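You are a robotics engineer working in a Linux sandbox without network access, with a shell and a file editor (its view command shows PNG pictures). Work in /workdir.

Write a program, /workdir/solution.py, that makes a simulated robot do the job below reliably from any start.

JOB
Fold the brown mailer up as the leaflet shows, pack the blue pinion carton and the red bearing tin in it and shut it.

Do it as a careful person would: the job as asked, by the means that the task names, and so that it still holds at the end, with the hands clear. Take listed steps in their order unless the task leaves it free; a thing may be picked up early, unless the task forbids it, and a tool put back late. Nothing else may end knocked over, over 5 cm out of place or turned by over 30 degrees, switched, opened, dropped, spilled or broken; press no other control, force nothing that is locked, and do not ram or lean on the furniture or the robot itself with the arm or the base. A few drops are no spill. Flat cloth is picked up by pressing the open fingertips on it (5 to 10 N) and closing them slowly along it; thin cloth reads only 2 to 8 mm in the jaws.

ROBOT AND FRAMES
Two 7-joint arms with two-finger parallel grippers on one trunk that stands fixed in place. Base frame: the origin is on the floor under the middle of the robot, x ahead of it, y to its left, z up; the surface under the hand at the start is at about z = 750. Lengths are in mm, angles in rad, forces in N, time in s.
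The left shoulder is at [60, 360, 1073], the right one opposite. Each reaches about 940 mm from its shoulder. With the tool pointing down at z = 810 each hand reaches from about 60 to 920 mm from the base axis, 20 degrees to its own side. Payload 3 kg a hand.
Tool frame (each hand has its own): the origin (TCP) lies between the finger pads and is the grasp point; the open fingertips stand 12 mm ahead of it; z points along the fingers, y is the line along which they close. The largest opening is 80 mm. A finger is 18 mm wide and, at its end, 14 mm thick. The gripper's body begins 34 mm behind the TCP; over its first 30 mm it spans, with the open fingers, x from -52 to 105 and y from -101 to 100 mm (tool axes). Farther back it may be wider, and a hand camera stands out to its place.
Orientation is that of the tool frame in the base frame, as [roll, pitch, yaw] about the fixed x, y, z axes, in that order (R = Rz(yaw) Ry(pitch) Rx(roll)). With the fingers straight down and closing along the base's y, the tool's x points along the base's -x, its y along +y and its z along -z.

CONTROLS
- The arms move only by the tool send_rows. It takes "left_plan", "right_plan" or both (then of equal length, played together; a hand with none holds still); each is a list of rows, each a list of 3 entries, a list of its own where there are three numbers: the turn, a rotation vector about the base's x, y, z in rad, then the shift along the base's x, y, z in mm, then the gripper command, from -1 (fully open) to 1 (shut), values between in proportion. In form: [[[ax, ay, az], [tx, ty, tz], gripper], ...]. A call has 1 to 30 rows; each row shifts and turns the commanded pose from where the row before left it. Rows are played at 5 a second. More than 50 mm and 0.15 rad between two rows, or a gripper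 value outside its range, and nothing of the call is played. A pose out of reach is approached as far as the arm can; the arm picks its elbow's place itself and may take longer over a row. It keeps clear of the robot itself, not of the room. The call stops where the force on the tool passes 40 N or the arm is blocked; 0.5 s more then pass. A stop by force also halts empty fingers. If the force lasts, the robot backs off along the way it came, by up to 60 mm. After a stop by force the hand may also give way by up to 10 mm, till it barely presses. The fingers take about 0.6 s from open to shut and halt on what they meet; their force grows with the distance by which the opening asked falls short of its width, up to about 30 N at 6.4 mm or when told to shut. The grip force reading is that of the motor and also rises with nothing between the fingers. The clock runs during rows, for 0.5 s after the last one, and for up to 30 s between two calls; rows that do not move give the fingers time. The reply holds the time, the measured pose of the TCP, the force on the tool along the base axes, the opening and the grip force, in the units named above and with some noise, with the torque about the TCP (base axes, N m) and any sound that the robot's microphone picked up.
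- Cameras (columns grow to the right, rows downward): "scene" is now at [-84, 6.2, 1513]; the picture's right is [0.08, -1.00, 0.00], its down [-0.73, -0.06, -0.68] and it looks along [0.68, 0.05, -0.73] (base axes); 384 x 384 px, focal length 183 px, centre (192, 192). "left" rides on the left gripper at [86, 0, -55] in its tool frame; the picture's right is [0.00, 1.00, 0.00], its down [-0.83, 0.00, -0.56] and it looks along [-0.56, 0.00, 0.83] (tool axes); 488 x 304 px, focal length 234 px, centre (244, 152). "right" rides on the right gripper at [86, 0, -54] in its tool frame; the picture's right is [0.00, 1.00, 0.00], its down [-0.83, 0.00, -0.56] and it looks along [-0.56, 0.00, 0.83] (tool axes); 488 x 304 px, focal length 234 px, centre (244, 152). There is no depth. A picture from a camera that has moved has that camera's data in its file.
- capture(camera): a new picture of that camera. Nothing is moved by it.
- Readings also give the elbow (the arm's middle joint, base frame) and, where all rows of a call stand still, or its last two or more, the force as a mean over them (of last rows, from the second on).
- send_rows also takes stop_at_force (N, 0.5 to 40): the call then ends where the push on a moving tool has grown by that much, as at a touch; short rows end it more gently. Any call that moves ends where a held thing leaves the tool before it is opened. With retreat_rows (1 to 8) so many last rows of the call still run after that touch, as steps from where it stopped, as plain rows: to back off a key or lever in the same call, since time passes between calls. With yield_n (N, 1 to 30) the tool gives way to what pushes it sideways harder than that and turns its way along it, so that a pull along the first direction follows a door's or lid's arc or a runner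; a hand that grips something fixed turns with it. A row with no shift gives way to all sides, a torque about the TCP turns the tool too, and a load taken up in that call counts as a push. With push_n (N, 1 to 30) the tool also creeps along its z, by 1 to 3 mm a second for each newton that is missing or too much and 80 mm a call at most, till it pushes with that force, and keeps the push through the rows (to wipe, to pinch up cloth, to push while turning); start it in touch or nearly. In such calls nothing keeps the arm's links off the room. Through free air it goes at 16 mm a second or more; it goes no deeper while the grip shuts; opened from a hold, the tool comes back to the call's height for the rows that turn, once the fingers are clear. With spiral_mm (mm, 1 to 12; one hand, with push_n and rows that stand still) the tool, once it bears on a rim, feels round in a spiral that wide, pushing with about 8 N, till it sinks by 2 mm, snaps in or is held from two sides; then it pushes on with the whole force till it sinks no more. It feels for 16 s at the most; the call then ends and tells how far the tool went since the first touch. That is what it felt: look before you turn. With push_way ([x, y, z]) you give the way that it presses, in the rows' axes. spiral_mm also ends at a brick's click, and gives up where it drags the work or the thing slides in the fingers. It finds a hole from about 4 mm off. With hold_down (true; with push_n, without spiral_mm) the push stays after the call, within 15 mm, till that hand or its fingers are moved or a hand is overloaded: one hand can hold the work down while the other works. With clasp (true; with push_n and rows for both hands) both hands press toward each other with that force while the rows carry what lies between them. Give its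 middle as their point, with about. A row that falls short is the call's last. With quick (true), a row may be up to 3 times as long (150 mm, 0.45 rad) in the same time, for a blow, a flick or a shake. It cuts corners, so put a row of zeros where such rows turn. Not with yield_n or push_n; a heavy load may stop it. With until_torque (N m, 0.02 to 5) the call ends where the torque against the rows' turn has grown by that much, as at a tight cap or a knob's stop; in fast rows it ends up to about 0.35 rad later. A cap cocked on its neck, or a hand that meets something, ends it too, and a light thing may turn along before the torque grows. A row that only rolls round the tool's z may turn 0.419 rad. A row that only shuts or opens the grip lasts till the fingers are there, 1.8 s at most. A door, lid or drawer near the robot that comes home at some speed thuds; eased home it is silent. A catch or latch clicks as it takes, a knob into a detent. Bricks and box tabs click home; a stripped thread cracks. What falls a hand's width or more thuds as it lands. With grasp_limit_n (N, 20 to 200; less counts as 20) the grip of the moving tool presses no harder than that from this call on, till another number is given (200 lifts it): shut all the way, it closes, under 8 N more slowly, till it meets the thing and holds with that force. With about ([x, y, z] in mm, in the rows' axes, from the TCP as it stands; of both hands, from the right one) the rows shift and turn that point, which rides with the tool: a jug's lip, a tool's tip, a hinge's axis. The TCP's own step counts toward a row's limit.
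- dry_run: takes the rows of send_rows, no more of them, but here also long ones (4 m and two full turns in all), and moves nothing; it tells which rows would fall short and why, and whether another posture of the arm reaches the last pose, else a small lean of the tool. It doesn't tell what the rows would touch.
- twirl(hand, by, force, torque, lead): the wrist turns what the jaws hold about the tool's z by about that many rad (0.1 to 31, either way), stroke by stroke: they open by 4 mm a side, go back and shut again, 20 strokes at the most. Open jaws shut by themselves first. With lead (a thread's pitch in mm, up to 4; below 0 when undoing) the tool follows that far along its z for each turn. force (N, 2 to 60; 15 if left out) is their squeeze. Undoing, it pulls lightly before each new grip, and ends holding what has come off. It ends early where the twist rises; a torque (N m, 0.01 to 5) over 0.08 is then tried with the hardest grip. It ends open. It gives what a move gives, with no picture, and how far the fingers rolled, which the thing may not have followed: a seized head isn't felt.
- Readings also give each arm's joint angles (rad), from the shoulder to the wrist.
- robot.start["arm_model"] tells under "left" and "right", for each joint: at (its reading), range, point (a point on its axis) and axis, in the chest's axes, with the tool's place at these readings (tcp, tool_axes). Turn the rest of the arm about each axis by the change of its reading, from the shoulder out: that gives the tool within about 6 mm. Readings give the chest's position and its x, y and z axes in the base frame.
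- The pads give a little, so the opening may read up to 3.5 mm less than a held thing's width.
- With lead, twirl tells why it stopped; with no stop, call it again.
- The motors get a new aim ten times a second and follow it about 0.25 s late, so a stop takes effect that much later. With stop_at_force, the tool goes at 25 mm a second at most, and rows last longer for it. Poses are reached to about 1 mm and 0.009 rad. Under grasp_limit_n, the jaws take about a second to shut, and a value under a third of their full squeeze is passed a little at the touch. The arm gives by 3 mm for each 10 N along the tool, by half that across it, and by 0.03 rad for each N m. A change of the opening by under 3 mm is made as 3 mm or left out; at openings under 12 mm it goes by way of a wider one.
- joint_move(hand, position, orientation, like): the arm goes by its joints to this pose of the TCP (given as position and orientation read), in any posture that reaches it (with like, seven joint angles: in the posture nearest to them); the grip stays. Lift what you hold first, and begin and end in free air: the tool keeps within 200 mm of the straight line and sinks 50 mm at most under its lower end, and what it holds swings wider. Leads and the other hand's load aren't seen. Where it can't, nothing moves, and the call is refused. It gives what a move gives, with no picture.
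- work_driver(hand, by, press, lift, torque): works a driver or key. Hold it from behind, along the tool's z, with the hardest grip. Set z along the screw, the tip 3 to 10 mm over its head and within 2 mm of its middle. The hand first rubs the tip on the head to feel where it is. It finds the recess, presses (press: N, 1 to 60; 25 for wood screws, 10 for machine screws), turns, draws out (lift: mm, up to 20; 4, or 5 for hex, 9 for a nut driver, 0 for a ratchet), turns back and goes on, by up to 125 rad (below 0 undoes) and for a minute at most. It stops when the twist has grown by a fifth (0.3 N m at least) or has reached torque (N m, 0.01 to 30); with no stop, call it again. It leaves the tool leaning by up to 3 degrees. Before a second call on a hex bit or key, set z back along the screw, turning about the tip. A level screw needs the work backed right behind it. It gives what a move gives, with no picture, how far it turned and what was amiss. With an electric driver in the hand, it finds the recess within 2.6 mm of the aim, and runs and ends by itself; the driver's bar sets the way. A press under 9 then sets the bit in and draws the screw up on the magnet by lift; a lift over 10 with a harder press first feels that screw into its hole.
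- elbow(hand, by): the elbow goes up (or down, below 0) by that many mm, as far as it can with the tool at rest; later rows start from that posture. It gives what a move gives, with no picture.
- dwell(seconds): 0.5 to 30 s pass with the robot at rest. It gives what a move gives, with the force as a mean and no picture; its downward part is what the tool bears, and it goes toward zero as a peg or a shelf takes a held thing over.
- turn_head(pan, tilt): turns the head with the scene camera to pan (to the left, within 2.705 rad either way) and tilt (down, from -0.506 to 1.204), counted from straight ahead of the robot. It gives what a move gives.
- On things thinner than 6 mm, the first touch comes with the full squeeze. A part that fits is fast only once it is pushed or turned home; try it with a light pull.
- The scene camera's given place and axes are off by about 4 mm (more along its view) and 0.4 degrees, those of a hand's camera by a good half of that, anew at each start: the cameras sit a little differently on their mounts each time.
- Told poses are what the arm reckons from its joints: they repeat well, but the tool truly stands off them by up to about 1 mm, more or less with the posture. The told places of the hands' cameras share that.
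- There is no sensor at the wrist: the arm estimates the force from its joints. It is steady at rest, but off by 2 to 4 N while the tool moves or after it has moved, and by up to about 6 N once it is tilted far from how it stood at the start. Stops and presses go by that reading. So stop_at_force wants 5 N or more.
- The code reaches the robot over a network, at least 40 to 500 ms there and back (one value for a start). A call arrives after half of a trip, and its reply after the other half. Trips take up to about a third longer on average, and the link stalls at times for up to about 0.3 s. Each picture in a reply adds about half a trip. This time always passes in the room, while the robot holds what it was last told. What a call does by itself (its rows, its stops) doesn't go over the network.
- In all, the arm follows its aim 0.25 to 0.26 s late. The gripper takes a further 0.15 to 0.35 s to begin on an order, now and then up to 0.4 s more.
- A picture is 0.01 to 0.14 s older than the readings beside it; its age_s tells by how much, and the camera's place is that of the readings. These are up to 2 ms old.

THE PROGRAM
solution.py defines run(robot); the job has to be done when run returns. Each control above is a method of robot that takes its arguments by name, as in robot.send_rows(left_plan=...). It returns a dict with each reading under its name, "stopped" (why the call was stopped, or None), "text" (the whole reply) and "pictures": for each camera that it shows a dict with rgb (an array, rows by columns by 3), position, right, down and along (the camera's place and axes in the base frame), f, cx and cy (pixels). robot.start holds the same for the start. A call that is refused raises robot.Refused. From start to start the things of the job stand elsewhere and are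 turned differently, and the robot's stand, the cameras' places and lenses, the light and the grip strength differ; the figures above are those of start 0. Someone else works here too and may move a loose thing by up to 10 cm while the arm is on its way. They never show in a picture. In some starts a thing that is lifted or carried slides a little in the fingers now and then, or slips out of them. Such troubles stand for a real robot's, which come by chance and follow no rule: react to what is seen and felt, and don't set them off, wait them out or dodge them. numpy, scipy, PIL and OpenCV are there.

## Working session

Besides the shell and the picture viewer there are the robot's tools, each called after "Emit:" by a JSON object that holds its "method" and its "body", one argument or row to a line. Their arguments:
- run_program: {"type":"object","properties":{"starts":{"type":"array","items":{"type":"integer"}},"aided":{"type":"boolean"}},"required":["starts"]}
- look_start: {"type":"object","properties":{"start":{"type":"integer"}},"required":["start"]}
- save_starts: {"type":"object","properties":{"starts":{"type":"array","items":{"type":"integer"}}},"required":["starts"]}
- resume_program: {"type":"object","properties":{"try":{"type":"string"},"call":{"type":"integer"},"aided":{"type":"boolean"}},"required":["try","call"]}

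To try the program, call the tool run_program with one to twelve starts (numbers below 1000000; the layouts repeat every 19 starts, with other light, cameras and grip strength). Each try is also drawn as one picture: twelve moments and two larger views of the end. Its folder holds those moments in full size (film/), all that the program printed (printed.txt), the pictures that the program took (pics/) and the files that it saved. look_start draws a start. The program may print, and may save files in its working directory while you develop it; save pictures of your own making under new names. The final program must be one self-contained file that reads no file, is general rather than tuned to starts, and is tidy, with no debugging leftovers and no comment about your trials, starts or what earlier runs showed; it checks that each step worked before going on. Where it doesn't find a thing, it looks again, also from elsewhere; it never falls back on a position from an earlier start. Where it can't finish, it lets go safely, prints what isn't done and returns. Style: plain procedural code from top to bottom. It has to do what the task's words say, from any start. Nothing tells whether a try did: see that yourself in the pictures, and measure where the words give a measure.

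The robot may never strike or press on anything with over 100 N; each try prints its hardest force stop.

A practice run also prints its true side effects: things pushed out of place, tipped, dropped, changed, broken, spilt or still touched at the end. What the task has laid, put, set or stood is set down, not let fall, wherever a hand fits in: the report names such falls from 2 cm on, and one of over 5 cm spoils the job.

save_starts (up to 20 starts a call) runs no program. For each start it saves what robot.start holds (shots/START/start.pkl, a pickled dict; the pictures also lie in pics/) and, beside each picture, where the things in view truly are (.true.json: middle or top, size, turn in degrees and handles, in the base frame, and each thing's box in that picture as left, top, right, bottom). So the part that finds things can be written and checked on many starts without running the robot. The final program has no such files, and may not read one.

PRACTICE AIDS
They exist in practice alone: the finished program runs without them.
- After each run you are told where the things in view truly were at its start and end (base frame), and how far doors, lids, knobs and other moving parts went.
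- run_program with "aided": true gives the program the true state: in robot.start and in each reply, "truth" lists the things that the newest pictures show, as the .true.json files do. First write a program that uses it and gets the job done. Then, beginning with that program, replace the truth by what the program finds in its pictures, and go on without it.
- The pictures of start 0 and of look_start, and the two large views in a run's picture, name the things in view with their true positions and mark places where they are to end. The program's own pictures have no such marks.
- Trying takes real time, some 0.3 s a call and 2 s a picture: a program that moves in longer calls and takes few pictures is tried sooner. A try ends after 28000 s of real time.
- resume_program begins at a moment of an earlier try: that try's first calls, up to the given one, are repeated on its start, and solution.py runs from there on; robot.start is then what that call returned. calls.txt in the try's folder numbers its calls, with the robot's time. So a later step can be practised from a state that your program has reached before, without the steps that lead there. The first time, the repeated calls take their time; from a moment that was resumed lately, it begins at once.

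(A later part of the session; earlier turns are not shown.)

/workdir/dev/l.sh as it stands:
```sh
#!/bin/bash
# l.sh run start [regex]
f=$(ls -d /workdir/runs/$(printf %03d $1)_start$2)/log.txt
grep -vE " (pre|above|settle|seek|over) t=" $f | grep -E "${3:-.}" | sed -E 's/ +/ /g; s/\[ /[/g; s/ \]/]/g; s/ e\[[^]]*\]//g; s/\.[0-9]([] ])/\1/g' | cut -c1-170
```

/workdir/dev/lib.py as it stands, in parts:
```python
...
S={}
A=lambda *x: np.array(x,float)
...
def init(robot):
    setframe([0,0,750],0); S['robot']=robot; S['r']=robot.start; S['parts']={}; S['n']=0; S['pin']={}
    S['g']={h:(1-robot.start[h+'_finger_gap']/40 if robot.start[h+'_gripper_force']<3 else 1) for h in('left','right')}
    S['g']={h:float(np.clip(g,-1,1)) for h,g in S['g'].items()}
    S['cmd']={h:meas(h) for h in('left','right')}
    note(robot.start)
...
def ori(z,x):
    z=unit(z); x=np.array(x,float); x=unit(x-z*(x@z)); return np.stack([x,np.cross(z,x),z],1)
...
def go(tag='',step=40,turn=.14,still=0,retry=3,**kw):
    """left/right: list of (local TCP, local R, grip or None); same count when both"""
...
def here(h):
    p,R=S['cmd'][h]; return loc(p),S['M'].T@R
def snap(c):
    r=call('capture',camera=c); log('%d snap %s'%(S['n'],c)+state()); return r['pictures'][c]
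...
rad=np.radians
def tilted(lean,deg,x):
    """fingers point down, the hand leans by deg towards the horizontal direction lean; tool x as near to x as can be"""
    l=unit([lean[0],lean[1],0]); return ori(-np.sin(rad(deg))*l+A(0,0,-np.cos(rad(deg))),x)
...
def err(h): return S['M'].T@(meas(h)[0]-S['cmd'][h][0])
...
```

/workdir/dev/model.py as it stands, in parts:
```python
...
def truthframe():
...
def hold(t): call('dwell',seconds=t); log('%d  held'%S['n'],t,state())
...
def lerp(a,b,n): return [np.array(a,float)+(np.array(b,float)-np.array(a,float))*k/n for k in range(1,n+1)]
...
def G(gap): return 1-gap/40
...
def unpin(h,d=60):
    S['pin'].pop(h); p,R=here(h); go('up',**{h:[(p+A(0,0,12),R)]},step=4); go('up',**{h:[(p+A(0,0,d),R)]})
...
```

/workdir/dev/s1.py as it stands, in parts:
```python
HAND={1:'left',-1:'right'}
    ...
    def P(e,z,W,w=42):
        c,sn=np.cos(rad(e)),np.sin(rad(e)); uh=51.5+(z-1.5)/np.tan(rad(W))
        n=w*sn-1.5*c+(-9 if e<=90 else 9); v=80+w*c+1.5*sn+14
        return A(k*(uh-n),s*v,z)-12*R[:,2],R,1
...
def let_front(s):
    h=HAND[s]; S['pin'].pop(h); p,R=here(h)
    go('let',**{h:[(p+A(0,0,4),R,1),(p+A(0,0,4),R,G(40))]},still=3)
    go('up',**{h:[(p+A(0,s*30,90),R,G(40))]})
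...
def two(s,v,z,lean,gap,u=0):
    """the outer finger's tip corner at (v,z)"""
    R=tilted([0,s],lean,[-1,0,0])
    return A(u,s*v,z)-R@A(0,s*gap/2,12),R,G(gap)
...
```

```bash
cd /workdir; dev/l.sh 22 5 | sed -n '1,200p' | cut -c1-150
```

```text
frame 434 -7 -3 n=4 res 0.3
2 snap right | -0 -0 1 y-0 t0
frame 433 -7 -4 n=12 res 0.6
7 press t=17 l p[33 14 17] F[-0 3. 20] g79 | 0 -0 1 y0 t0
9 touch t=21 r p[-126 -29 12] F[-0 -2 4] g12 | 0 -0 1 y0 t0
 table at 0.20
10 ready t=22 r p[-125 -30 13] F[0 -0 -0] g11 | 0 -0 1 y0 t0
11 bite t=24 r p[-120 -29 12] F[-6 -0 1] g11 | 0 -0 1 y0 t0
12 down t=26 r p[-120 -29 12] F[-6 -1 7] g12 | 0 -0 1 y0 t0
13 lift t=29 r p[-99 -29 55] F[-12 -3 8] g11 F=46 | 4 -1 1 y1 t0
14 let t=32 r p[-126. -29 16] F[0 0 0] g11 F=19 | 3 -1 1 y1 t0
15 fold t=36 r p[-32 -28 46] F[-2 2 2] g12 F=129 | 3 -1 1 y1 t0
16 held 4 F=129 | 3 -1 1 y1 t0
17 back t=45 r p[-103 -29 118.] F[-0 -0 -0] g11 F=74 | 3 -1 1 y1 t0
18 up t=46 l p[30 15 21] F[0. 0. -0] g80 F=74 | -1 -0 2 y1 t0
19 up t=48 l p[31 14 79] F[-1 -0 -0] g80 F=74 | -1 -0 2 y1 t0
21 snap left F=74 | -1 -0 2 y1 t0
frame 433 -8 -3 n=10 res 0.5
24 press t=59 r p[-30 -34 16] F[-6 -4 22] g64 F=74 | -0 0 1 y0 t0
26 touch t=63 l p[233 -11 14] F[-0 1 3.] g79 F=74 | 1 0 1 y0 t0
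 table at 0.45
27 ready t=64 l p[233 -10 15] F[0 0 0] g80 F=74 | 1 0 1 y0 t0
28 bite t=66 l p[227 -9 16] F[7 -0 -0] g80 F=74 | 1 0 1 y0 t0
29 down t=68 l p[227 -9 14] F[6 -0 1] g80 F=74 | 1 0 1 y0 t0
30 lift t=71 l p[200 -10 54.] F[0 1 0.] g80 F=74 tuck=9 | -0 1 1 y0 t0
31 let t=73 l p[232 -9 19] F[0 0 -0] g80 F=74 tuck=9 | -0 1 1 y0 t0
32 ready t=75 l p[232 -9 14] F[-0 0 -0] g80 F=74 tuck=9 | -0 1 1 y0 t0
34 bite t=78 l p[226 -9 16] F[5 -1 1] g80 F=74 tuck=10 | -0 1 1 y0 t0
35 down t=80 l p[227 -9 14] F[5 -0 1] g80 F=74 tuck=8 | -0 1 1 y0 t0
36 lift t=83 l p[201 -9 55] F[4 0 0] g80 F=74 Lid=1 tuck=59 | -0 1 1 y0 t0
37 let t=86 l p[232 -9 20.] F[-0 1 0] g80 F=74 tuck=27 | -0 1 1 y0 t0
38 fold t=89 l p[164 20 59] F[2 0 1] g80 F=74 Lid=3 tuck=101 | 1 1 1 y0 t0
39 held 1 F=74 Lid=2 tuck=101 | 1 1 1 y0 t0
frame 433 -7 -3 n=10 res 0.5
40 in t=94 l p[214 40 27] F[0 0 0] g80 F=74 tuck=55 | 0 -0 1 y-0 t0
41 shut t=98 l p[215 41. 28] F[3 -0 -0] g2 F=74 Lid=1 tuck=82 | 0 -0 1 y-0 t0
42 up t=103 l p[87 40 184] F[1 0 1] g2 F=74 B=74 Lid=8 tuck=-7 | 0 -0 1 y-0 t0
43 held 3 F=74 B=75 Lid=8 tuck=-7 | 0 -0 2 y-0 t0
44 down t=109 l p[171 40 142.] F[-1 0 -0] g2 F=74 B=44 Lid=3 tuck=25 | 0 -0 1 y-0 t0
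45 open t=111 l p[172 38 141] F[-1 1 0] g39 F=74 B=40 Lid=1 tuck=22 | 0 -0 1 y-0 t0
frame 434 -7 -2 n=11 res 0.6
46 off t=114 l p[167 133 117] F[-2 -0 2] g79 F=74 B=36 Lid=1 tuck=21 | -0 0 1 y-0 t0
47 wing t=116 l p[137 101 83.] F[-1 -0 2.] g79 F=74 B=36 Lid=1 tuck=21 | -0 0 1 y-0 t0
48 shut t=120 l p[136 102 83] F[-3 -1. 2] g2 F=74 B=41 Lid=6 tuck=21 | -0 0 1 y-0 t0
49 z t=124 l p[48 102 88] F[-0 0 6.] g2 F=74 B=132 Lid=-84 | -0 0 1 y-0 t0
50 held 4 F=74 B=132 Lid=-85 | -0 0 1 y-0 t0
51 back t=132 l p[110 102 96] F[-2 1 1] g2 F=74 B=77 Lid=-39 tuck=21 | -0 0 1 y-0 t0
52 open t=135 l p[110 101 96.] F[-3 -0 2.] g59 F=74 B=70 Lid=-41 tuck=21 | -0 0 1 y-0 t0
53 off t=136 l p[148 136 125] F[-1 -1 1] g59 F=74 B=70 Lid=-41 tuck=21 | -0 0 1 y-0 t0
54 up t=138 r p[-31 -35 19] F[0. 0. -1] g64 F=74 B=70 Lid=-41 tuck=21 | -0 0 1 y-0 t0
55 up t=140 r p[-30 -35 118] F[-0 -0 -1] g64 F=74 B=70 Lid=-41 tuck=21 | -0 0 1 y-0 t0
58 snap right F=74 | -0 0 1 y-0 t0
frame 434 -7 -3 n=8 res 0.7
60 hold t=152 l p[-54 53 52] F[-1 -1. 0] g2 F=87 B=66 | -1 1 2 y-0 t0
61 hold t=154 l p[-54 53 52] F[-3 -0 14] g2 F=87 B=66 | -1 1 2 y-0 t0
frame 434 -6 -3 n=11 res 0.8
63 ear t=160 r p[-21 -97 46] F[-1 -0 0] g0 F=87 B=66 rfe=90 | 1 0 2 y0 t0
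64 ear t=162 r p[-33 -56 46] F[0 0 0] g0 F=87 B=66 rfe=167 | 1 0 2 y0 t0
65 held 3 F=87 B=66 rfe=166 | 1 0 2 y0 t0
66 back t=170 r p[-21 -116 121] F[-0 -0 0] g0 F=87 B=66 rfe=96 | 1 0 2 y0 t0
68 ear t=176 r p[24 -94 35] F[-0 -1 -0] g0 F=86 B=79 rfe=96 rbe=111 Lid=-50 rw=-2 | 1 0 2 y0 t0
 CLEARANCE ear 6.632927523542131
69 ear t=178 r p[45 -52 34] F[-1 -0 -0] g0 F=86 B=55 rfe=96 rbe=168 Lid=-50 rw=-2 | 1 0 1 y0 t0
70 held 3 F=86 B=55 rfe=96 rbe=168 Lid=-50 rw=-2 | 1 0 1 y0 t0
 CLEARANCE back 10.46370014809065
71 back t=186 r p[24 -114 110] F[0 -1. -0] g0 F=86 B=56 rfe=96 rbe=97 rw=-2 | 1 0 2 y0 t0
72 let t=188 l p[-53 52 52] F[-1 -0 0] g39 F=75 B=56 rfe=96 rbe=97 rw=-2 | 1 0 1 y0 t0
73 up t=190 l p[-54 82 138] F[-0 -0 0] g39 F=75 B=56 rfe=96 rbe=97 Lid=-50 rw=-2 | 1 0 1 y0 t0
76 snap left F=75 B=56 rfe=96 rbe=97 rw=-2 | 1 0 1 y0 t0
frame 434 -6 -3 n=12 res 0.6
78 hold t=203 r p[-55 -53 54] F[-1 -1. 1] g2 F=87 B=57 rfe=96 rbe=97 | -1 -1 2 y-0 t0
79 hold t=205 r p[-55 -53 54] F[-0 -1 12] g2 F=87 B=57 rfe=96 rbe=97 | -1 -1 2 y-0 t0
frame 433 -7 -3 n=13 res 0.7
81 ear t=211 l p[-19 97 44] F[-0 0 0] g0 F=87 B=57 lfe=89 rfe=96 rbe=97 | 0 0 2 y0 t0
82 ear t=213 l p[-32. 56 44] F[0 0 -0] g0 F=86 B=57 lfe=165 rfe=96 rbe=97 | 0 0 1 y0 t0
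83 held 3 F=86 B=57 lfe=164 rfe=96 rbe=97 | 0 0 2 y0 t0
84 back t=220 l p[-20. 117 119] F[-0 0 -0] g0 F=86 B=57 lfe=95 rfe=96 rbe=97 | -1 0 1 y0 t0
86 ear t=227 l p[29 93 34] F[0 1 1] g0 F=87 B=80 lfe=95 rfe=96 lbe=113 rbe=97 lw=-1 | 0 -2 1 y-1 t0
 CLEARANCE ear 8.182089306453408
87 ear t=230 l p[53 52 33] F[-2 0 0] g0 F=87 B=45 lfe=95 rfe=96 lbe=172 rbe=97 Lid=-50 lw=-1 | 0 -2 1 y-1 t0
88 held 3 F=87 B=45 lfe=95 rfe=96 lbe=172 rbe=97 Lid=-50 lw=-1 | 0 -1 1 y-1 t0
 CLEARANCE back 10.555253977124735
89 back t=237 l p[30 113 109] F[-0 0 -0] g0 F=87 B=54 lfe=95 rfe=96 lbe=100 rbe=97 lw=-1 | -1 -1 2 y0 t0
91 snap left F=87 B=54 lfe=95 rfe=96 lbe=100 rbe=97 | -1 -1 2 y0 t0
frame 433 -7 -3 n=13 res 0.7
93 touch t=245 l p[-27 224 12] F[-2. -0 7] g12 F=87 B=54 lfe=95 rfe=96 lbe=100 rbe=97 | -0 1 1 y0 t0
 table at 0.30
94 ready t=247 l p[-27 224 13] F[-1. -0 0] g11 F=87 B=54 lfe=95 rfe=96 lbe=100 rbe=97 | -0 1 1 y0 t0
95 bite t=248 l p[-27 221. 13] F[-0 6 0] g12 F=87 B=54 lfe=95 rfe=96 lbe=100 rbe=97 | -0 -0 1 y0 t0
96 down t=250 l p[-27 221 12] F[-2. 6 7] g11 F=87 B=54 lfe=95 rfe=96 lbe=100 rbe=97 | -0 -0 1 y0 t0
97 lift t=254 l p[-27 185. 61] F[0 0 -1.] g11 F=87 B=54 lfe=95 rfe=96 lbe=100 rbe=97 lO=1 lT=-1 | -0 -0 2 y0 t0
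98 let t=256 l p[-27 225 17] F[-0 0 1] g11 F=87 B=54 lfe=95 rfe=96 lbe=100 rbe=97 lO=1 lT=-1 | -0 -0 1 y0 t0
99 ready t=258 l p[-27 224 14] F[-0 -0 0] g11 F=87 B=54 lfe=95 rfe=96 lbe=100 rbe=97 lO=1 lT=-1 | -0 -0 1 y0 t0
101 bite t=261 l p[-27 220 12] F[-0 8 2] g12 F=87 B=54 lfe=95 rfe=96 lbe=100 rbe=97 lT=-1 | -0 -0 1 y0 t0
102 down t=263 l p[-27 220 12] F[-2 7 9] g11 F=87 B=54 lfe=95 rfe=96 lbe=100 rbe=97 lT=-1 lI=1 | -0 -0 1 y0 t0
103 lift t=266 l p[-27 188 64.] F[-2 8 10] g11 F=87 B=54 lfe=95 rfe=96 lbe=100 rbe=97 lT=2 lI=59 | 1 -1 2 y-1 t0
104 let t=269 l p[-27 225 16] F[-0 0 -0] g11 F=87 B=54 lfe=95 rfe=96 lbe=100 rbe=97 lT=1 lI=27 | 1 -0 1 y0 t0
105 fold t=273 l p[-27 100 56] F[-1 -0 0] g11 F=87 B=54 lfe=95 rfe=96 lbe=100 rbe=97 lO=5 lT=9 lI=133 | 1 -0 1 y0 t0
106 held 2 F=87 B=54 lfe=95 rfe=96 lbe=100 rbe=97 lO=4 lT=9 lI=133 | 1 -0 1 y0 t0
107 back t=279 l p[-28 195 150.] F[-1 -0 -0] g11 F=87 B=54 lfe=95 rfe=96 lbe=100 rbe=97 lT=1 lI=75 | 1 -0 1 y0 t0
108 snap scene F=87 B=54 lfe=95 rfe=96 lbe=100 rbe=97 lT=1 lI=75 | 1 -0 1 y0 t0
110 roll t=288 l p[1. 72 77] F[-2. -1. 2] g54 F=87 B=54 lfe=95 rfe=96 lbe=100 rbe=97 lT=4 lI=119 lw=-1 | 1 1 1 y0 t0
111 roll t=292 l p[1 61 45] F[0 0. 0] g45 F=87 B=54 lfe=95 rfe=96 lbe=100 rbe=97 lT=1 lI=76 lw=-1 | 1 1 1 y0 t0
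112 roll t=294 l p[1 63 35] F[-0 0 0.] g42 F=87 B=54 lfe=95 rfe=96 lbe=100 rbe=97 lT=1 lI=76 lw=-1 | 1 1 1 y0 t0
113 pinch t=296 l p[1 74 35] F[-0 0 0] g18 F=87 B=54 lfe=95 rfe=96 lbe=100 rbe=97 lT=1 lI=76 lw=-1 | 1 1 1 y0 t0
114 pinch t=298 l p[1 76 35] F[-0 -0 0] g12 F=87 B=54 lfe=95 rfe=96 lbe=100 rbe=97 lT=1 lI=76 lw=-1 | 1 1 1 y0 t0
115 pinch t=300 l p[1 78. 36] F[0 -0 0] g2 F=87 B=54 lfe=93 rfe=96 lbe=100 rbe=97 lT=1 lI=76 lw=-1 | 1 1 1 y0 t0
116 snap left F=87 B=54 lfe=93 rfe=96 lbe=100 rbe=97 lT=1 lI=76 lw=-1 | -0 1 1 y0 t0
117 held 10 F=87 B=54 lfe=93 rfe=96 lbe=100 rbe=97 lT=1 lI=76 lw=-1 | -0 1 1 y0 t0
```

View /workdir/runs/022_start5/film.png

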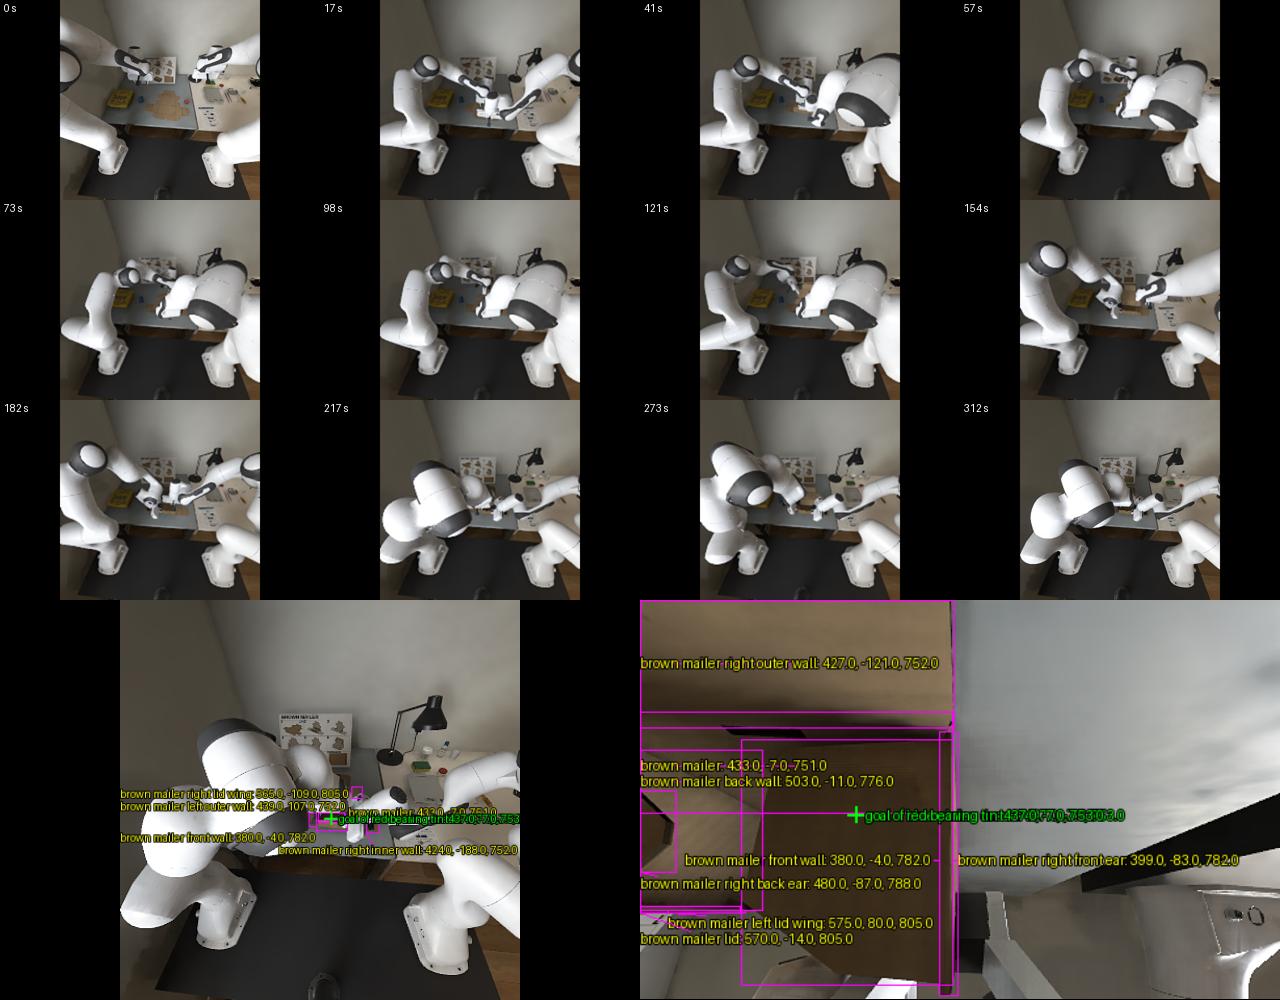

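```bash
cd /workdir; cat dev/mock.py; tail -n 14 runs/022_start5/calls.txt | cut -c1-120; cat dev/e13.py; cat dev/mk.sh
```

```text
import pickle,json,sys,os,runpy,numpy as np
from scipy.spatial.transform import Rotation as Rot
sys.path.insert(0,'/workdir/dev'); from arm import Arm,gap
PAR=(43,85,80,45,55)
class Robot:
    class Refused(Exception): pass
    def __init__(s,n):
        s.start=pickle.load(open('/workdir/shots/%d/start.pkl'%n,'rb'))
        s.start['truth']=json.load(open('/workdir/shots/%d/pics/000_scene.true.json'%n))['things']
        s.r=dict(s.start); s.r['stopped']=None; s.r['text']=''; s.n=0; s.arm={h:Arm(s.start,h) for h in('left','right')}
    def rep(s,dt): s.r=dict(s.r); s.r['clock']+=dt; s.n+=1; return s.r
    def send_rows(s,**k):
        s.r=dict(s.r); tr={}
        for h in('left','right'):
            if h+'_plan' not in k: continue
            pl=k[h+'_plan']; assert 1<=len(pl)<=30; json.dumps(pl)
            p=np.array(s.r[h+'_position']); R=Rot.from_euler('xyz',s.r[h+'_orientation'])
            for a,t,g in pl:
                assert np.linalg.norm(a)<=.15 and np.linalg.norm(t)<=50 and -1<=g<=1,(a,t,g)
                p=p+t; R=Rot.from_rotvec(a)*R; tr.setdefault(h,[]).append((p,R.as_matrix()))
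            s.r[h+'_position']=list(p); s.r[h+'_orientation']=list(R.as_euler('xyz')); s.r[h+'_finger_gap']=40*(1-g)
        w=999;bad=''
        for i in sorted(set(list(range(0,len(pl),2))+[len(pl)-1])):
            for h in tr:
                a=s.arm[h]
                if a.ik(*tr[h][i])>5e-3: bad=h+' unreachable'
                m=np.minimum(a.q-a.rng[:,0],a.rng[:,1]-a.q)
                if m.min()<.03 and not bad: bad='%s joint %d limit'%(h,m.argmin()+1)
            w=min(w,gap(s.arm['left'],s.arm['right'],PAR))
        if w<25 or bad: open('log.txt','a').write('   CLEAR arms call %d gap %.0f %s\n'%(s.n+1,w,bad))
        return s.rep(.7+.2*len(pl))
    def capture(s,camera): return s.rep(.4)
    def dwell(s,seconds): return s.rep(seconds)
    def __getattr__(s,n): return lambda **k: s.rep(1)
os.makedirs('/tmp/mock',exist_ok=True); os.chdir('/tmp/mock')
for n in map(int,sys.argv[1:] or [5]):
    if os.path.exists('log.txt'): os.remove('log.txt')
    r=Robot(n); runpy.run_path('/workdir/solution.py')['run'](r)
    print(n,'calls',r.n,'time %.0f'%r.r['clock']); sys.stdout.flush(); os.system('grep -A1 CLEAR log.txt | grep -v ^-- | cut -c1-42 | paste -s -d" " | fold -w 200')
104 268.8 s send_rows
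105 272.8 s send_rows
106 275.8 s dwell
107 279.2 s send_rows
108 279.7 s capture
109 283.9 s send_rows
110 288.1 s send_rows
111 292.1 s send_rows
112 294.0 s send_rows
113 296.4 s send_rows
114 298.2 s send_rows
115 300.3 s send_rows
116 300.8 s capture
117 312.0 s dwell

def run(robot):
    init(robot); truthframe(); var=variant()
    a1,over,t={5:(22,134,10),12:(18,134,30),17:(26,134,60)}.get(var,(22,134,10))
    front_wall(a1,over,t)
    back_wall(a1,over,t)
    snap('left'); snap('scene')
#!/bin/bash
cd /workdir; cat dev/lib.py dev/geo.py dev/model.py "$@" > solution.py; python3 -m py_compile solution.py
```

```bash
cd /workdir; cat > dev/s2.py <<'E'

def inner_pose(s,O,D,gap=0,back=0,r=45,u=0):
    f=lambda a:A(np.cos(rad(a)),np.sin(rad(a)))
    v,z=A(83.2,1.5)+61*f(O)+6.9*f(O+.12*(D-O))+(r+back)*f(D)
    return A(u,s*v,z),ori(A(0,-s*f(D)[0],-f(D)[1]),[-1,0,0]),G(gap)
def lift_outer(s,D1=112):
    h=HAND[s]; P=lambda *a,**k:inner_pose(s,*a,**k)
    go('pre',**{h:[P(0,78,80,back=70),P(0,78,80)]},step=25)
    go('shut',**{h:[P(0,78,g) for g in(60,40,25,15,8,0)]},still=4)
    go('outer',**{h:[P(*q) for q in lerp((0,78),(92,D1),14)]},step=10); hold(4)
    go('back',**{h:[P(*q) for q in lerp((92,D1),(58,100),6)]},step=12)
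    go('open',**{h:[P(58,100,60)]},still=3)
    go('off',**{h:[P(58,100,60,back=50)]},still=2)
def roll_side(s):
    h=HAND[s]; T=lambda *a:two(s,*a)
    go('pre',**{h:[T(170,130,20,60),T(175,60,45,60),T(150,35,50,60)]},step=25)
    go('roll',**{h:[T(120,35,50,60),T(100,42,50,60)]},step=8,still=1)
    go('roll',**{h:[T(86,48,50,60)]},step=8,still=1)
    go('roll',**{h:[T(86,48,25,54)]},step=5,turn=.08,still=1)
    go('roll',**{h:[T(86,45,5,50)]},step=5,turn=.08,still=1)
    go('roll',**{h:[T(86,34,0,46)]},step=5,turn=.08,still=1)
    go('roll',**{h:[T(86,24,0,42)]},step=5,still=1)
    go('pinch',**{h:[T(86,24,0,g) for g in(36,30,24,18)]},still=3)
    go('pinch',**{h:[T(85,24,0,12)]},still=3)
    go('pinch',**{h:[(T(85,24,0,10)[0],V,1)]},still=4)
E
cat > dev/e15.py <<'E'

def run(robot):
    init(robot); truthframe(); S['pin']['right']=(S['cmd']['right'][0]-A(0,0,4),S['cmd']['right'][1])
    lift_outer(1); roll_side(1); snap('left'); hold(10)
    p,R=here('left'); go('open',left=[(p,R,G(40))],still=3); go('up',left=[(p+A(0,0,70),R)],still=3); snap('left')
E
dev/mk.sh dev/s1.py dev/s2.py dev/e15.py
```

```text
(no output)
```

Emit:
{"method": "resume_program", "body": {
  "try": "022_start5",
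  "call": 108,
  "aided": true
}}

```text
start 5: the program ran to its end; ended at 359 s after 31 calls; force stops 5, the hardest at 50 N; side effects: spares mailer front is still touched; picture: runs/023_start5/film.png
truly, at the start (base frame, mm): brown mailer middle [434.0, -8.0, 751.0], turned -94.0 degrees; blue pinion carton middle [538.0, 269.0, 759.0], turned 21.0 degrees; brown mailer inside top [438.0, -8.0, 753.0], turned -94.0 degrees; red bearing tin middle [535.0, -203.0, 758.0], turned -56.0 degrees; brown mailer left inner wall middle [447.0, 172.0, 751.0], turned to -0.0 degrees (shut 90.0, open 0.0); brown mailer left wall top middle [444.0, 140.0, 751.0], turned to -0.0 degrees (shut 90.0, open 0.0); brown mailer left back ear middle [521.0, 89.0, 751.0], turned to 0.0 degrees (shut 90.0, open 0.0); brown mailer left outer wall middle [442.0, 106.0, 751.0], turned to -0.0 degrees (shut 90.0, open 0.0); brown mailer left lid wing middle [603.0, 75.0, 751.0], turned to 0.0 degrees (shut 90.0, open 0.0); brown mailer right lid wing middle [589.0, -113.0, 751.0], turned to 0.0 degrees (shut 90.0, open 0.0); parts scale middle [665.0, -500.0, 759.0], turned -90.0 degrees; yellow club t-shirt middle [511.0, 462.0, 802.0], its own corners (two of the hem, then the upper outer ends) [[631.0, 483.0, 805.0], [628.0, 418.0, 800.0], [541.0, 391.0, 801.0], [545.0, 534.0, 803.0]], the middle of its top edge [636.0, 462.0, 799.0], 27% lying open; brown mailer right back ear middle [507.0, -116.0, 751.0], turned to 0.0 degrees (shut 90.0, open 0.0); brown mailer right inner wall middle [421.0, -188.0, 751.0], turned to -0.0 degrees (shut 90.0, open 0.0); brown mailer left front ear middle [361.0, 100.0, 751.0], turned to -0.0 degrees (shut 90.0, open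 0.0); folded yellow club t-shirt middle [531.0, 469.0, 781.0], turned -89.0 degrees
truly, at the end (base frame, mm): brown mailer middle [433.0, -8.0, 751.0], turned -93.0 degrees; blue pinion carton middle [538.0, 269.0, 759.0], turned 21.0 degrees; brown mailer inside top [437.0, -8.0, 753.0], turned -93.0 degrees; red bearing tin middle [535.0, -203.0, 758.0], turned -56.0 degrees; brown mailer left inner wall middle [438.0, 87.0, 820.0], turned to 70.3 degrees (shut 90.0, open 0.0); brown mailer right front ear middle [398.0, -83.0, 782.0], turned to 96.1 degrees (shut 90.0, open 0.0); brown mailer front wall middle [380.0, -5.0, 782.0], turned to 86.3 degrees (shut 90.0, open 0.0); brown mailer left wall top middle [439.0, 113.0, 804.0], turned to 31.1 degrees (shut 90.0, open 0.0); brown mailer left front ear middle [406.0, 74.0, 782.0], turned to 89.8 degrees (shut 90.0, open 0.0); brown mailer left outer wall middle [438.0, 94.0, 776.0], turned to 52.6 degrees (shut 90.0, open 0.0); brown mailer right outer wall middle [427.0, -121.0, 752.0], turned to 0.2 degrees (shut 90.0, open 0.0); brown mailer right back ear middle [473.0, -87.0, 787.0], turned to 96.9 degrees (shut 90.0, open 0.0); brown mailer back wall middle [498.0, -11.0, 779.0], turned to 64.9 degrees (shut 90.0, open 0.0); brown mailer left lid wing middle [563.0, 80.0, 821.0], turned to -1.2 degrees (shut 90.0, open 0.0); brown mailer right inner wall middle [424.0, -188.0, 752.0], turned to -0.0 degrees (shut 90.0, open 0.0); brown mailer lid middle [558.0, -14.0, 821.0], turned to -47.9 degrees (shut 90.0, open 0.0)
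truly, parts that move: brown mailer left inner wall turns from 90 (shut) to 0 (open) degrees: -0 at the start, -0 to 133.2 on the way, 70.3 at the end; brown mailer left wall top turns from 90 (shut) to 0 (open) degrees: -0 at the start, -1.2 to 55.3 on the way, 31.1 at the end; brown mailer left back ear turns from 90 (shut) to 0 (open) degrees: 0 at the start, 0 to 172 on the way, 90 at the end; brown mailer left outer wall turns from 90 (shut) to 0 (open) degrees: -0 at the start, -0.1 to 92.4 on the way, 52.6 at the end; brown mailer left lid wing turns from 90 (shut) to 0 (open) degrees: 0 at the start, -1.4 to 0.1 on the way, -1.2 at the end; brown mailer right lid wing turns from 90 (shut) to 0 (open) degrees: 0 at the start, -1.5 to 0 on the way, -1.3 at the end; brown mailer right back ear turns from 90 (shut) to 0 (open) degrees: 0 at the start, 0 to 167.7 on the way, 96.9 at the end; brown mailer right inner wall turns from 90 (shut) to 0 (open) degrees: -0 at the start, -0 to -0 on the way, -0 at the end
```

```bash
cd /workdir; dev/l.sh 23 5 | sed -E 's/rfe=96 //; s/rbe=97 //' | cut -c1-190; ls runs/023_start5/pics runs/023_start5/film
```

```text
frame 433 -7 -3 n=9 res 0.6
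2 shut t=288 l p[0 160 46] F[0 2 0] g2 F=87 B=54 lbe=100 lI=78 Lid=-49 tuck=20 lw=-1 rw=-1 | 0 1 1 y0 t0
 CLEARANCE outer 5.93811122961212
3 outer t=292 l p[0 64 112.] F[2 4 3] g2 F=87 B=54 lbe=100 lO=91 lT=-1 lI=23 Lid=-49 tuck=20 lw=-1 rw=-1 | -1 1 2 y0 t0
4 held 4 F=87 B=54 lbe=100 lO=91 lT=-1 lI=23 Lid=-49 tuck=20 lw=-1 rw=-1 | -1 1 2 y0 t0
5 back t=299 l p[0 110 104] F[0 0 1] g2 F=87 B=54 lbe=100 lO=58 lT=-1 lI=44 Lid=-49 tuck=20 lw=-1 rw=-1 | -1 -0 1 y0 t0
6 open t=301 l p[0. 110 104] F[-0 -0 -0] g59 F=87 B=54 lbe=100 lO=50 lT=-1 lI=44 Lid=-49 tuck=20 lw=-1 rw=-1 | -1 -0 1 y0 t0
7 off t=303 l p[0 101 152] F[0 0 -1] g59 F=87 B=54 lbe=100 lO=50 lT=-1 lI=44 Lid=-49 tuck=20 lw=-1 rw=-1 | -1 1 1 y0 t0
9 roll t=309 l p[-0. 89 73.] F[-0 -1. 1] g59 F=87 B=54 lbe=100 lO=71 lT=3 lI=82 Lid=-49 tuck=20 lw=-1 rw=-1 | -1 1 1 y0 t0
10 roll t=310 l p[0 75 78] F[-1 -0 1] g59 F=87 B=54 lbe=100 lO=89 lT=2 lI=61 Lid=-49 tuck=20 lw=-1 rw=-1 | -1 1 1 y0 t0
11 roll t=313 l p[-0 66 70] F[-0 0 0] g53 F=87 B=54 lbe=100 lO=89 lT=4 lI=87 Lid=-49 tuck=20 lw=-1 rw=-1 | -1 1 1 y0 t0
12 roll t=315 l p[1 61 62] F[-1. 0. 8.] g50 F=87 B=55 lbe=101 lO=91 lT=7 lI=102 Lid=-49 tuck=20 lw=-1 rw=-1 | -1 1 1 y0 t0
13 roll t=317 l p[1 58 62.] F[-10 1 36.] g48 F=86 B=56 lbe=102 lO=92 lT=8 lI=103 Lid=-49 tuck=20 lw=-1 rw=-1 | -1 1 1 y0 t0
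14 roll t=318 l p[2 58 61] F[-0 1 0] g58 STOP stopped in row 2 (left hand): limit at 47 N ; reset F=87 B=56 lbe=100 lO=91 lT=7 lI=104 Lid=-49 tuck=20 lw=-1 rw=-1 |
 CLEARANCE repin 11.615112804989945
15 repin t=320 r p[-54 -52. 53] F[2 -0 12] g2 F=86 B=56 lbe=100 lO=91 lT=3 lI=109 Lid=-49 tuck=20 lw=-1 rw=-1 | 0 -0 1 y0 t0
16 roll t=322 l p[3 57 60] F[0 -0 4.] g57 STOP stopped in row 6 (left hand): limit at 46 N ; reset F=86 B=58 lbe=102 lO=91 lT=6 lI=105 Lid=-49 tuck=20 lw=-1 rw=-1 
 CLEARANCE repin 10.406520770547159
17 repin t=324 r p[-54 -51 53] F[1 -0. 12] g2 F=86 B=58 lbe=101 lO=91 lT=1 lI=111 Lid=-49 tuck=20 lw=-1 rw=-1 | 1 1 1 y0 t0
18 roll t=326 l p[3 58 59.] F[0 -0 5] g56 STOP stopped in row 6 (left hand): limit at 50 N ; reset F=86 B=60 lbe=103 lO=91 lT=7 lI=106 Lid=-48 tuck=20 lw=-1 rw=-1 
 CLEARANCE repin 11.465587114985949
19 repin t=327 r p[-53 -51 53] F[3 1 12] g2 F=86 B=60 lbe=101 lO=91 lT=2 lI=112 Lid=-48 tuck=20 lw=-1 rw=-1 | 1 1 1 y0 t0
20 roll t=330 l p[3 59 56] F[-1 -2 3] g56 STOP stopped in row 7 (left hand): limit at 46 N ; reset F=86 B=62 lbe=102 lO=91 lT=7 lI=109 Lid=-48 tuck=20 lw=-1 rw=-1 
21 repin t=331 r p[-53 -51 53] F[2 -0 12] g2 F=86 B=62 lbe=100 lO=91 lT=2 lI=116 Lid=-48 tuck=20 lw=-1 rw=-1 | 1 1 1 y0 t0
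22 pinch t=333 l p[4 61 54.] F[0 -0 2] g58 STOP stopped in row 3 (left hand): limit at 40 N ; reset F=86 B=63 lbe=100 lO=90 lT=6 lI=112 Lid=-48 tuck=20 lw=-1 rw=-1
23 repin t=334 r p[-54 -52 53] F[2. 0 12] g2 F=85 B=63 lbe=98 lO=90 lT=6 lI=116 Lid=-48 tuck=20 lw=-1 rw=-1 | 1 -0 2 y0 t0
24 pinch t=337 l p[1 75 37] F[1 -0 3] g18 F=86 B=64 lbe=90 lO=90 lT=42 lI=123 Lid=-48 tuck=20 lw=-1 rw=-1 | 0 -0 1 y0 t0
25 pinch t=340 l p[0 77 36] F[0. 1 3] g13 F=86 B=64 lbe=90 lO=90 lT=50 lI=122 Lid=-48 tuck=20 lw=-1 rw=-1 | 0 -0 1 y0 t0
26 pinch t=342 l p[0 79 36] F[-0 3 1.] g9 F=86 B=64 lbe=90 lO=90 lT=54 lI=124 Lid=-48 tuck=20 lw=-1 rw=-1 | -1 -0 1 y0 t0
27 snap left F=86 B=64 lfe=90 lO=90 lT=55 lI=123 Lid=-48 tuck=20 lw=-1 rw=-1 | -1 -0 1 y0 t0
28 held 10 F=86 B=65 lfe=90 lO=90 lT=55 lI=123 Lid=-48 tuck=20 lw=-1 rw=-1 | -1 -0 1 y0 t0
29 open t=356 l p[-0 78 36.] F[-0 -0 -0] g40 F=86 B=65 lfe=90 lO=89 lT=43 lI=114 Lid=-48 tuck=20 lw=-1 rw=-1 | -1 -0 1 y0 t0
30 up t=358 l p[-0 78 106] F[-0 -0 -0] g40 F=86 B=65 lfe=90 lO=53 lT=31 lI=70 Lid=-48 tuck=20 lw=-1 rw=-1 | -1 -0 1 y0 t0
31 snap left F=86 B=65 lfe=90 lO=53 lT=31 lI=70 Lid=-48 lw=-1 | -1 -0 1 y0 t0
runs/023_start5/film:
00_0s.png
01_22s.png
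02_41s.png
03_63s.png
04_85s.png
05_107s.png
06_138s.png
07_162s.png
08_205s.png
09_256s.png
10_297s.png
11_359s.png

runs/023_start5/pics:
143_scene.json
143_scene.png
173_left.json
173_left.png
178_left.json
178_left.png
```

```bash
cd /workdir; sed -n '107,118p' runs/023_start5/calls.txt | cut -c1-120; python3 - <<'E'
import re
s=open('dev/s2.py').read()
s=s[:s.index('def roll_side')]+'''def press_ears(s):
    h=HAND[s]; R=tilted([0,s],5,[0,s,0]); P=lambda gap,z:(A(0,s*76,z)-12*R[:,2],R,G(gap))
    go('pre',**{h:[P(76,120),P(76,70)]},still=2); e=err(h)
    Q=lambda gap,z:(P(gap,z)[0]-e,R,G(gap))
    go('land',**{h:[Q(76,62.5)]},step=2,still=1)
    for gap,z in((68,62.3),(60,61.5),(52,60.5),(44,59.5),(36,58),(28,56.5),(21,54.5),(14,52)):
        go('ears',**{h:[Q(gap,z)]})
    S['pin'][h]=S['cmd'][h]
def roll_side(s):
    h=HAND[s]; T=lambda *a:two(s,*a)
    go('pre',**{h:[T(170,130,20,60),T(175,60,45,60),T(150,35,50,60)]},step=25)
    go('roll',**{h:[T(120,35,50,60),T(100,42,50,60),T(86,50,50,60)]},step=8,still=1)
    go('roll',**{h:[T(86,50,32,56),T(86,50,18,50),T(86,50,0,44)]},step=5,turn=.08,still=1)
    for z,gap in((42,39),(35,32),(30,24),(27,16)):
        go('roll',**{h:[T(86,z,0,gap)]},step=3,still=2,retry=0)
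    go('pinch',**{h:[T(85,27,0,9)]},still=4)
    go('pinch',**{h:[T(85,27,0,5)]},still=4)
    go('seat',**{h:[T(85,22,0,5)]},step=1,still=2)
'''
open('dev/s2.py','w').write(s)
E
cat > dev/e15.py <<'E'

def run(robot):
    init(robot); truthframe(); S['pin']['right']=(S['cmd']['right'][0]-A(0,0,4),S['cmd']['right'][1])
    go('pre',left=[(A(0,170,170),V,G(60))])
    let_front(-1); press_ears(-1); snap('right'); roll_side(1); snap('left'); hold(3)
    p,R=here('left'); go('open',left=[(p,R,G(40))],still=3); go('up',left=[(p+A(0,0,70),R)],still=3); snap('left')
    unpin('right'); snap('right')
E
dev/mk.sh dev/s1.py dev/s2.py dev/e15.py
```

```text
107 279.2 s send_rows
108 279.7 s capture
109 283.9 s send_rows
110 288.1 s send_rows
111 292.0 s send_rows
112 297.0 s dwell
113 299.2 s send_rows
114 301.4 s send_rows
115 303.2 s send_rows
116 306.3 s send_rows
117 308.9 s send_rows
118 310.5 s send_rows
```

Emit:
{"method": "resume_program", "body": {
  "try": "023_start5",
  "call": 115,
  "aided": true
}}

```text
start 5: the program ran to its end; ended at 393 s after 49 calls; force stops 11, the hardest at 52 N; side effects: none; picture: runs/024_start5/film.png
truly, at the start (base frame, mm): brown mailer middle [434.0, -8.0, 751.0], turned -94.0 degrees; blue pinion carton middle [538.0, 269.0, 759.0], turned 21.0 degrees; brown mailer inside top [438.0, -8.0, 753.0], turned -94.0 degrees; red bearing tin middle [535.0, -203.0, 758.0], turned -56.0 degrees; brown mailer left inner wall middle [447.0, 172.0, 751.0], turned to -0.0 degrees (shut 90.0, open 0.0); brown mailer left wall top middle [444.0, 140.0, 751.0], turned to -0.0 degrees (shut 90.0, open 0.0); brown mailer left back ear middle [521.0, 89.0, 751.0], turned to 0.0 degrees (shut 90.0, open 0.0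); brown mailer left outer wall middle [442.0, 106.0, 751.0], turned to -0.0 degrees (shut 90.0, open 0.0); brown mailer left lid wing middle [603.0, 75.0, 751.0], turned to 0.0 degrees (shut 90.0, open 0.0); brown mailer right lid wing middle [589.0, -113.0, 751.0], turned to 0.0 degrees (shut 90.0, open 0.0); parts scale middle [665.0, -500.0, 759.0], turned -90.0 degrees; yellow club t-shirt middle [511.0, 462.0, 802.0], its own corners (two of the hem, then the upper outer ends) [[631.0, 483.0, 805.0], [628.0, 418.0, 800.0], [541.0, 391.0, 801.0], [545.0, 534.0, 803.0]], the middle of its top edge [636.0, 462.0, 799.0], 27% lying open; brown mailer right back ear middle [507.0, -116.0, 751.0], turned to 0.0 degrees (shut 90.0, open 0.0); brown mailer right inner wall middle [421.0, -188.0, 751.0], turned to -0.0 degrees (shut 90.0, open 0.0); brown mailer left front ear middle [361.0, 100.0, 751.0], turned to -0.0 degrees (shut 90.0, open 0.0); folded yellow club t-shirt middle [531.0, 469.0, 781.0], turned -89.0 degrees
truly, at the end (base frame, mm): brown mailer middle [434.0, -1.0, 751.0], turned -95.0 degrees; blue pinion carton middle [538.0, 269.0, 759.0], turned 21.0 degrees; brown mailer inside top [438.0, -1.0, 753.0], turned -95.0 degrees; red bearing tin middle [535.0, -203.0, 758.0], turned -56.0 degrees; brown mailer left inner wall middle [443.0, 95.0, 819.0], turned to 71.7 degrees (shut 90.0, open 0.0); brown mailer left wall top middle [446.0, 121.0, 803.0], turned to 30.2 degrees (shut 90.0, open 0.0); brown mailer left front ear middle [405.0, 82.0, 785.0], turned to 89.3 degrees (shut 90.0, open 0.0); brown mailer left back ear middle [484.0, 77.0, 787.0], turned to 84.9 degrees (shut 90.0, open 0.0); brown mailer left outer wall middle [444.0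, 101.0, 775.0], turned to 51.2 degrees (shut 90.0, open 0.0); brown mailer right back ear middle [469.0, -83.0, 787.0], turned to 93.2 degrees (shut 90.0, open 0.0); brown mailer right front ear middle [389.0, -80.0, 785.0], turned to 82.0 degrees (shut 90.0, open 0.0); brown mailer front wall middle [375.0, 4.0, 781.0], turned to 74.8 degrees (shut 90.0, open 0.0); brown mailer back wall middle [498.0, -7.0, 780.0], turned to 66.5 degrees (shut 90.0, open 0.0); brown mailer right outer wall middle [424.0, -115.0, 752.0], turned to 0.6 degrees (shut 90.0, open 0.0); brown mailer left lid wing middle [566.0, 81.0, 824.0], turned to -1.2 degrees (shut 90.0, open 0.0); brown mailer right lid wing middle [548.0, -106.0, 824.0], turned to -1.2 degrees (shut 90.0, open 0.0)
truly, parts that move: brown mailer left inner wall turns from 90 (shut) to 0 (open) degrees: -0 at the start, -0 to 123.6 on the way, 71.7 at the end; brown mailer left wall top turns from 90 (shut) to 0 (open) degrees: -0 at the start, -0 to 55.1 on the way, 30.2 at the end; brown mailer left back ear turns from 90 (shut) to 0 (open) degrees: 0 at the start, 0 to 109 on the way, 84.9 at the end; brown mailer left outer wall turns from 90 (shut) to 0 (open) degrees: -0 at the start, -0 to 90.7 on the way, 51.2 at the end; brown mailer left lid wing turns from 90 (shut) to 0 (open) degrees: 0 at the start, -1.3 to 0 on the way, -1.2 at the end; brown mailer right lid wing turns from 90 (shut) to 0 (open) degrees: 0 at the start, -1.4 to 0 on the way, -1.2 at the end; brown mailer right back ear turns from 90 (shut) to 0 (open) degrees: 0 at the start, 0 to 98.5 on the way, 93.2 at the end; brown mailer right inner wall turns from 90 (shut) to 0 (open) degrees: -0 at the start, -0 to -0 on the way, 0 at the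 end
```

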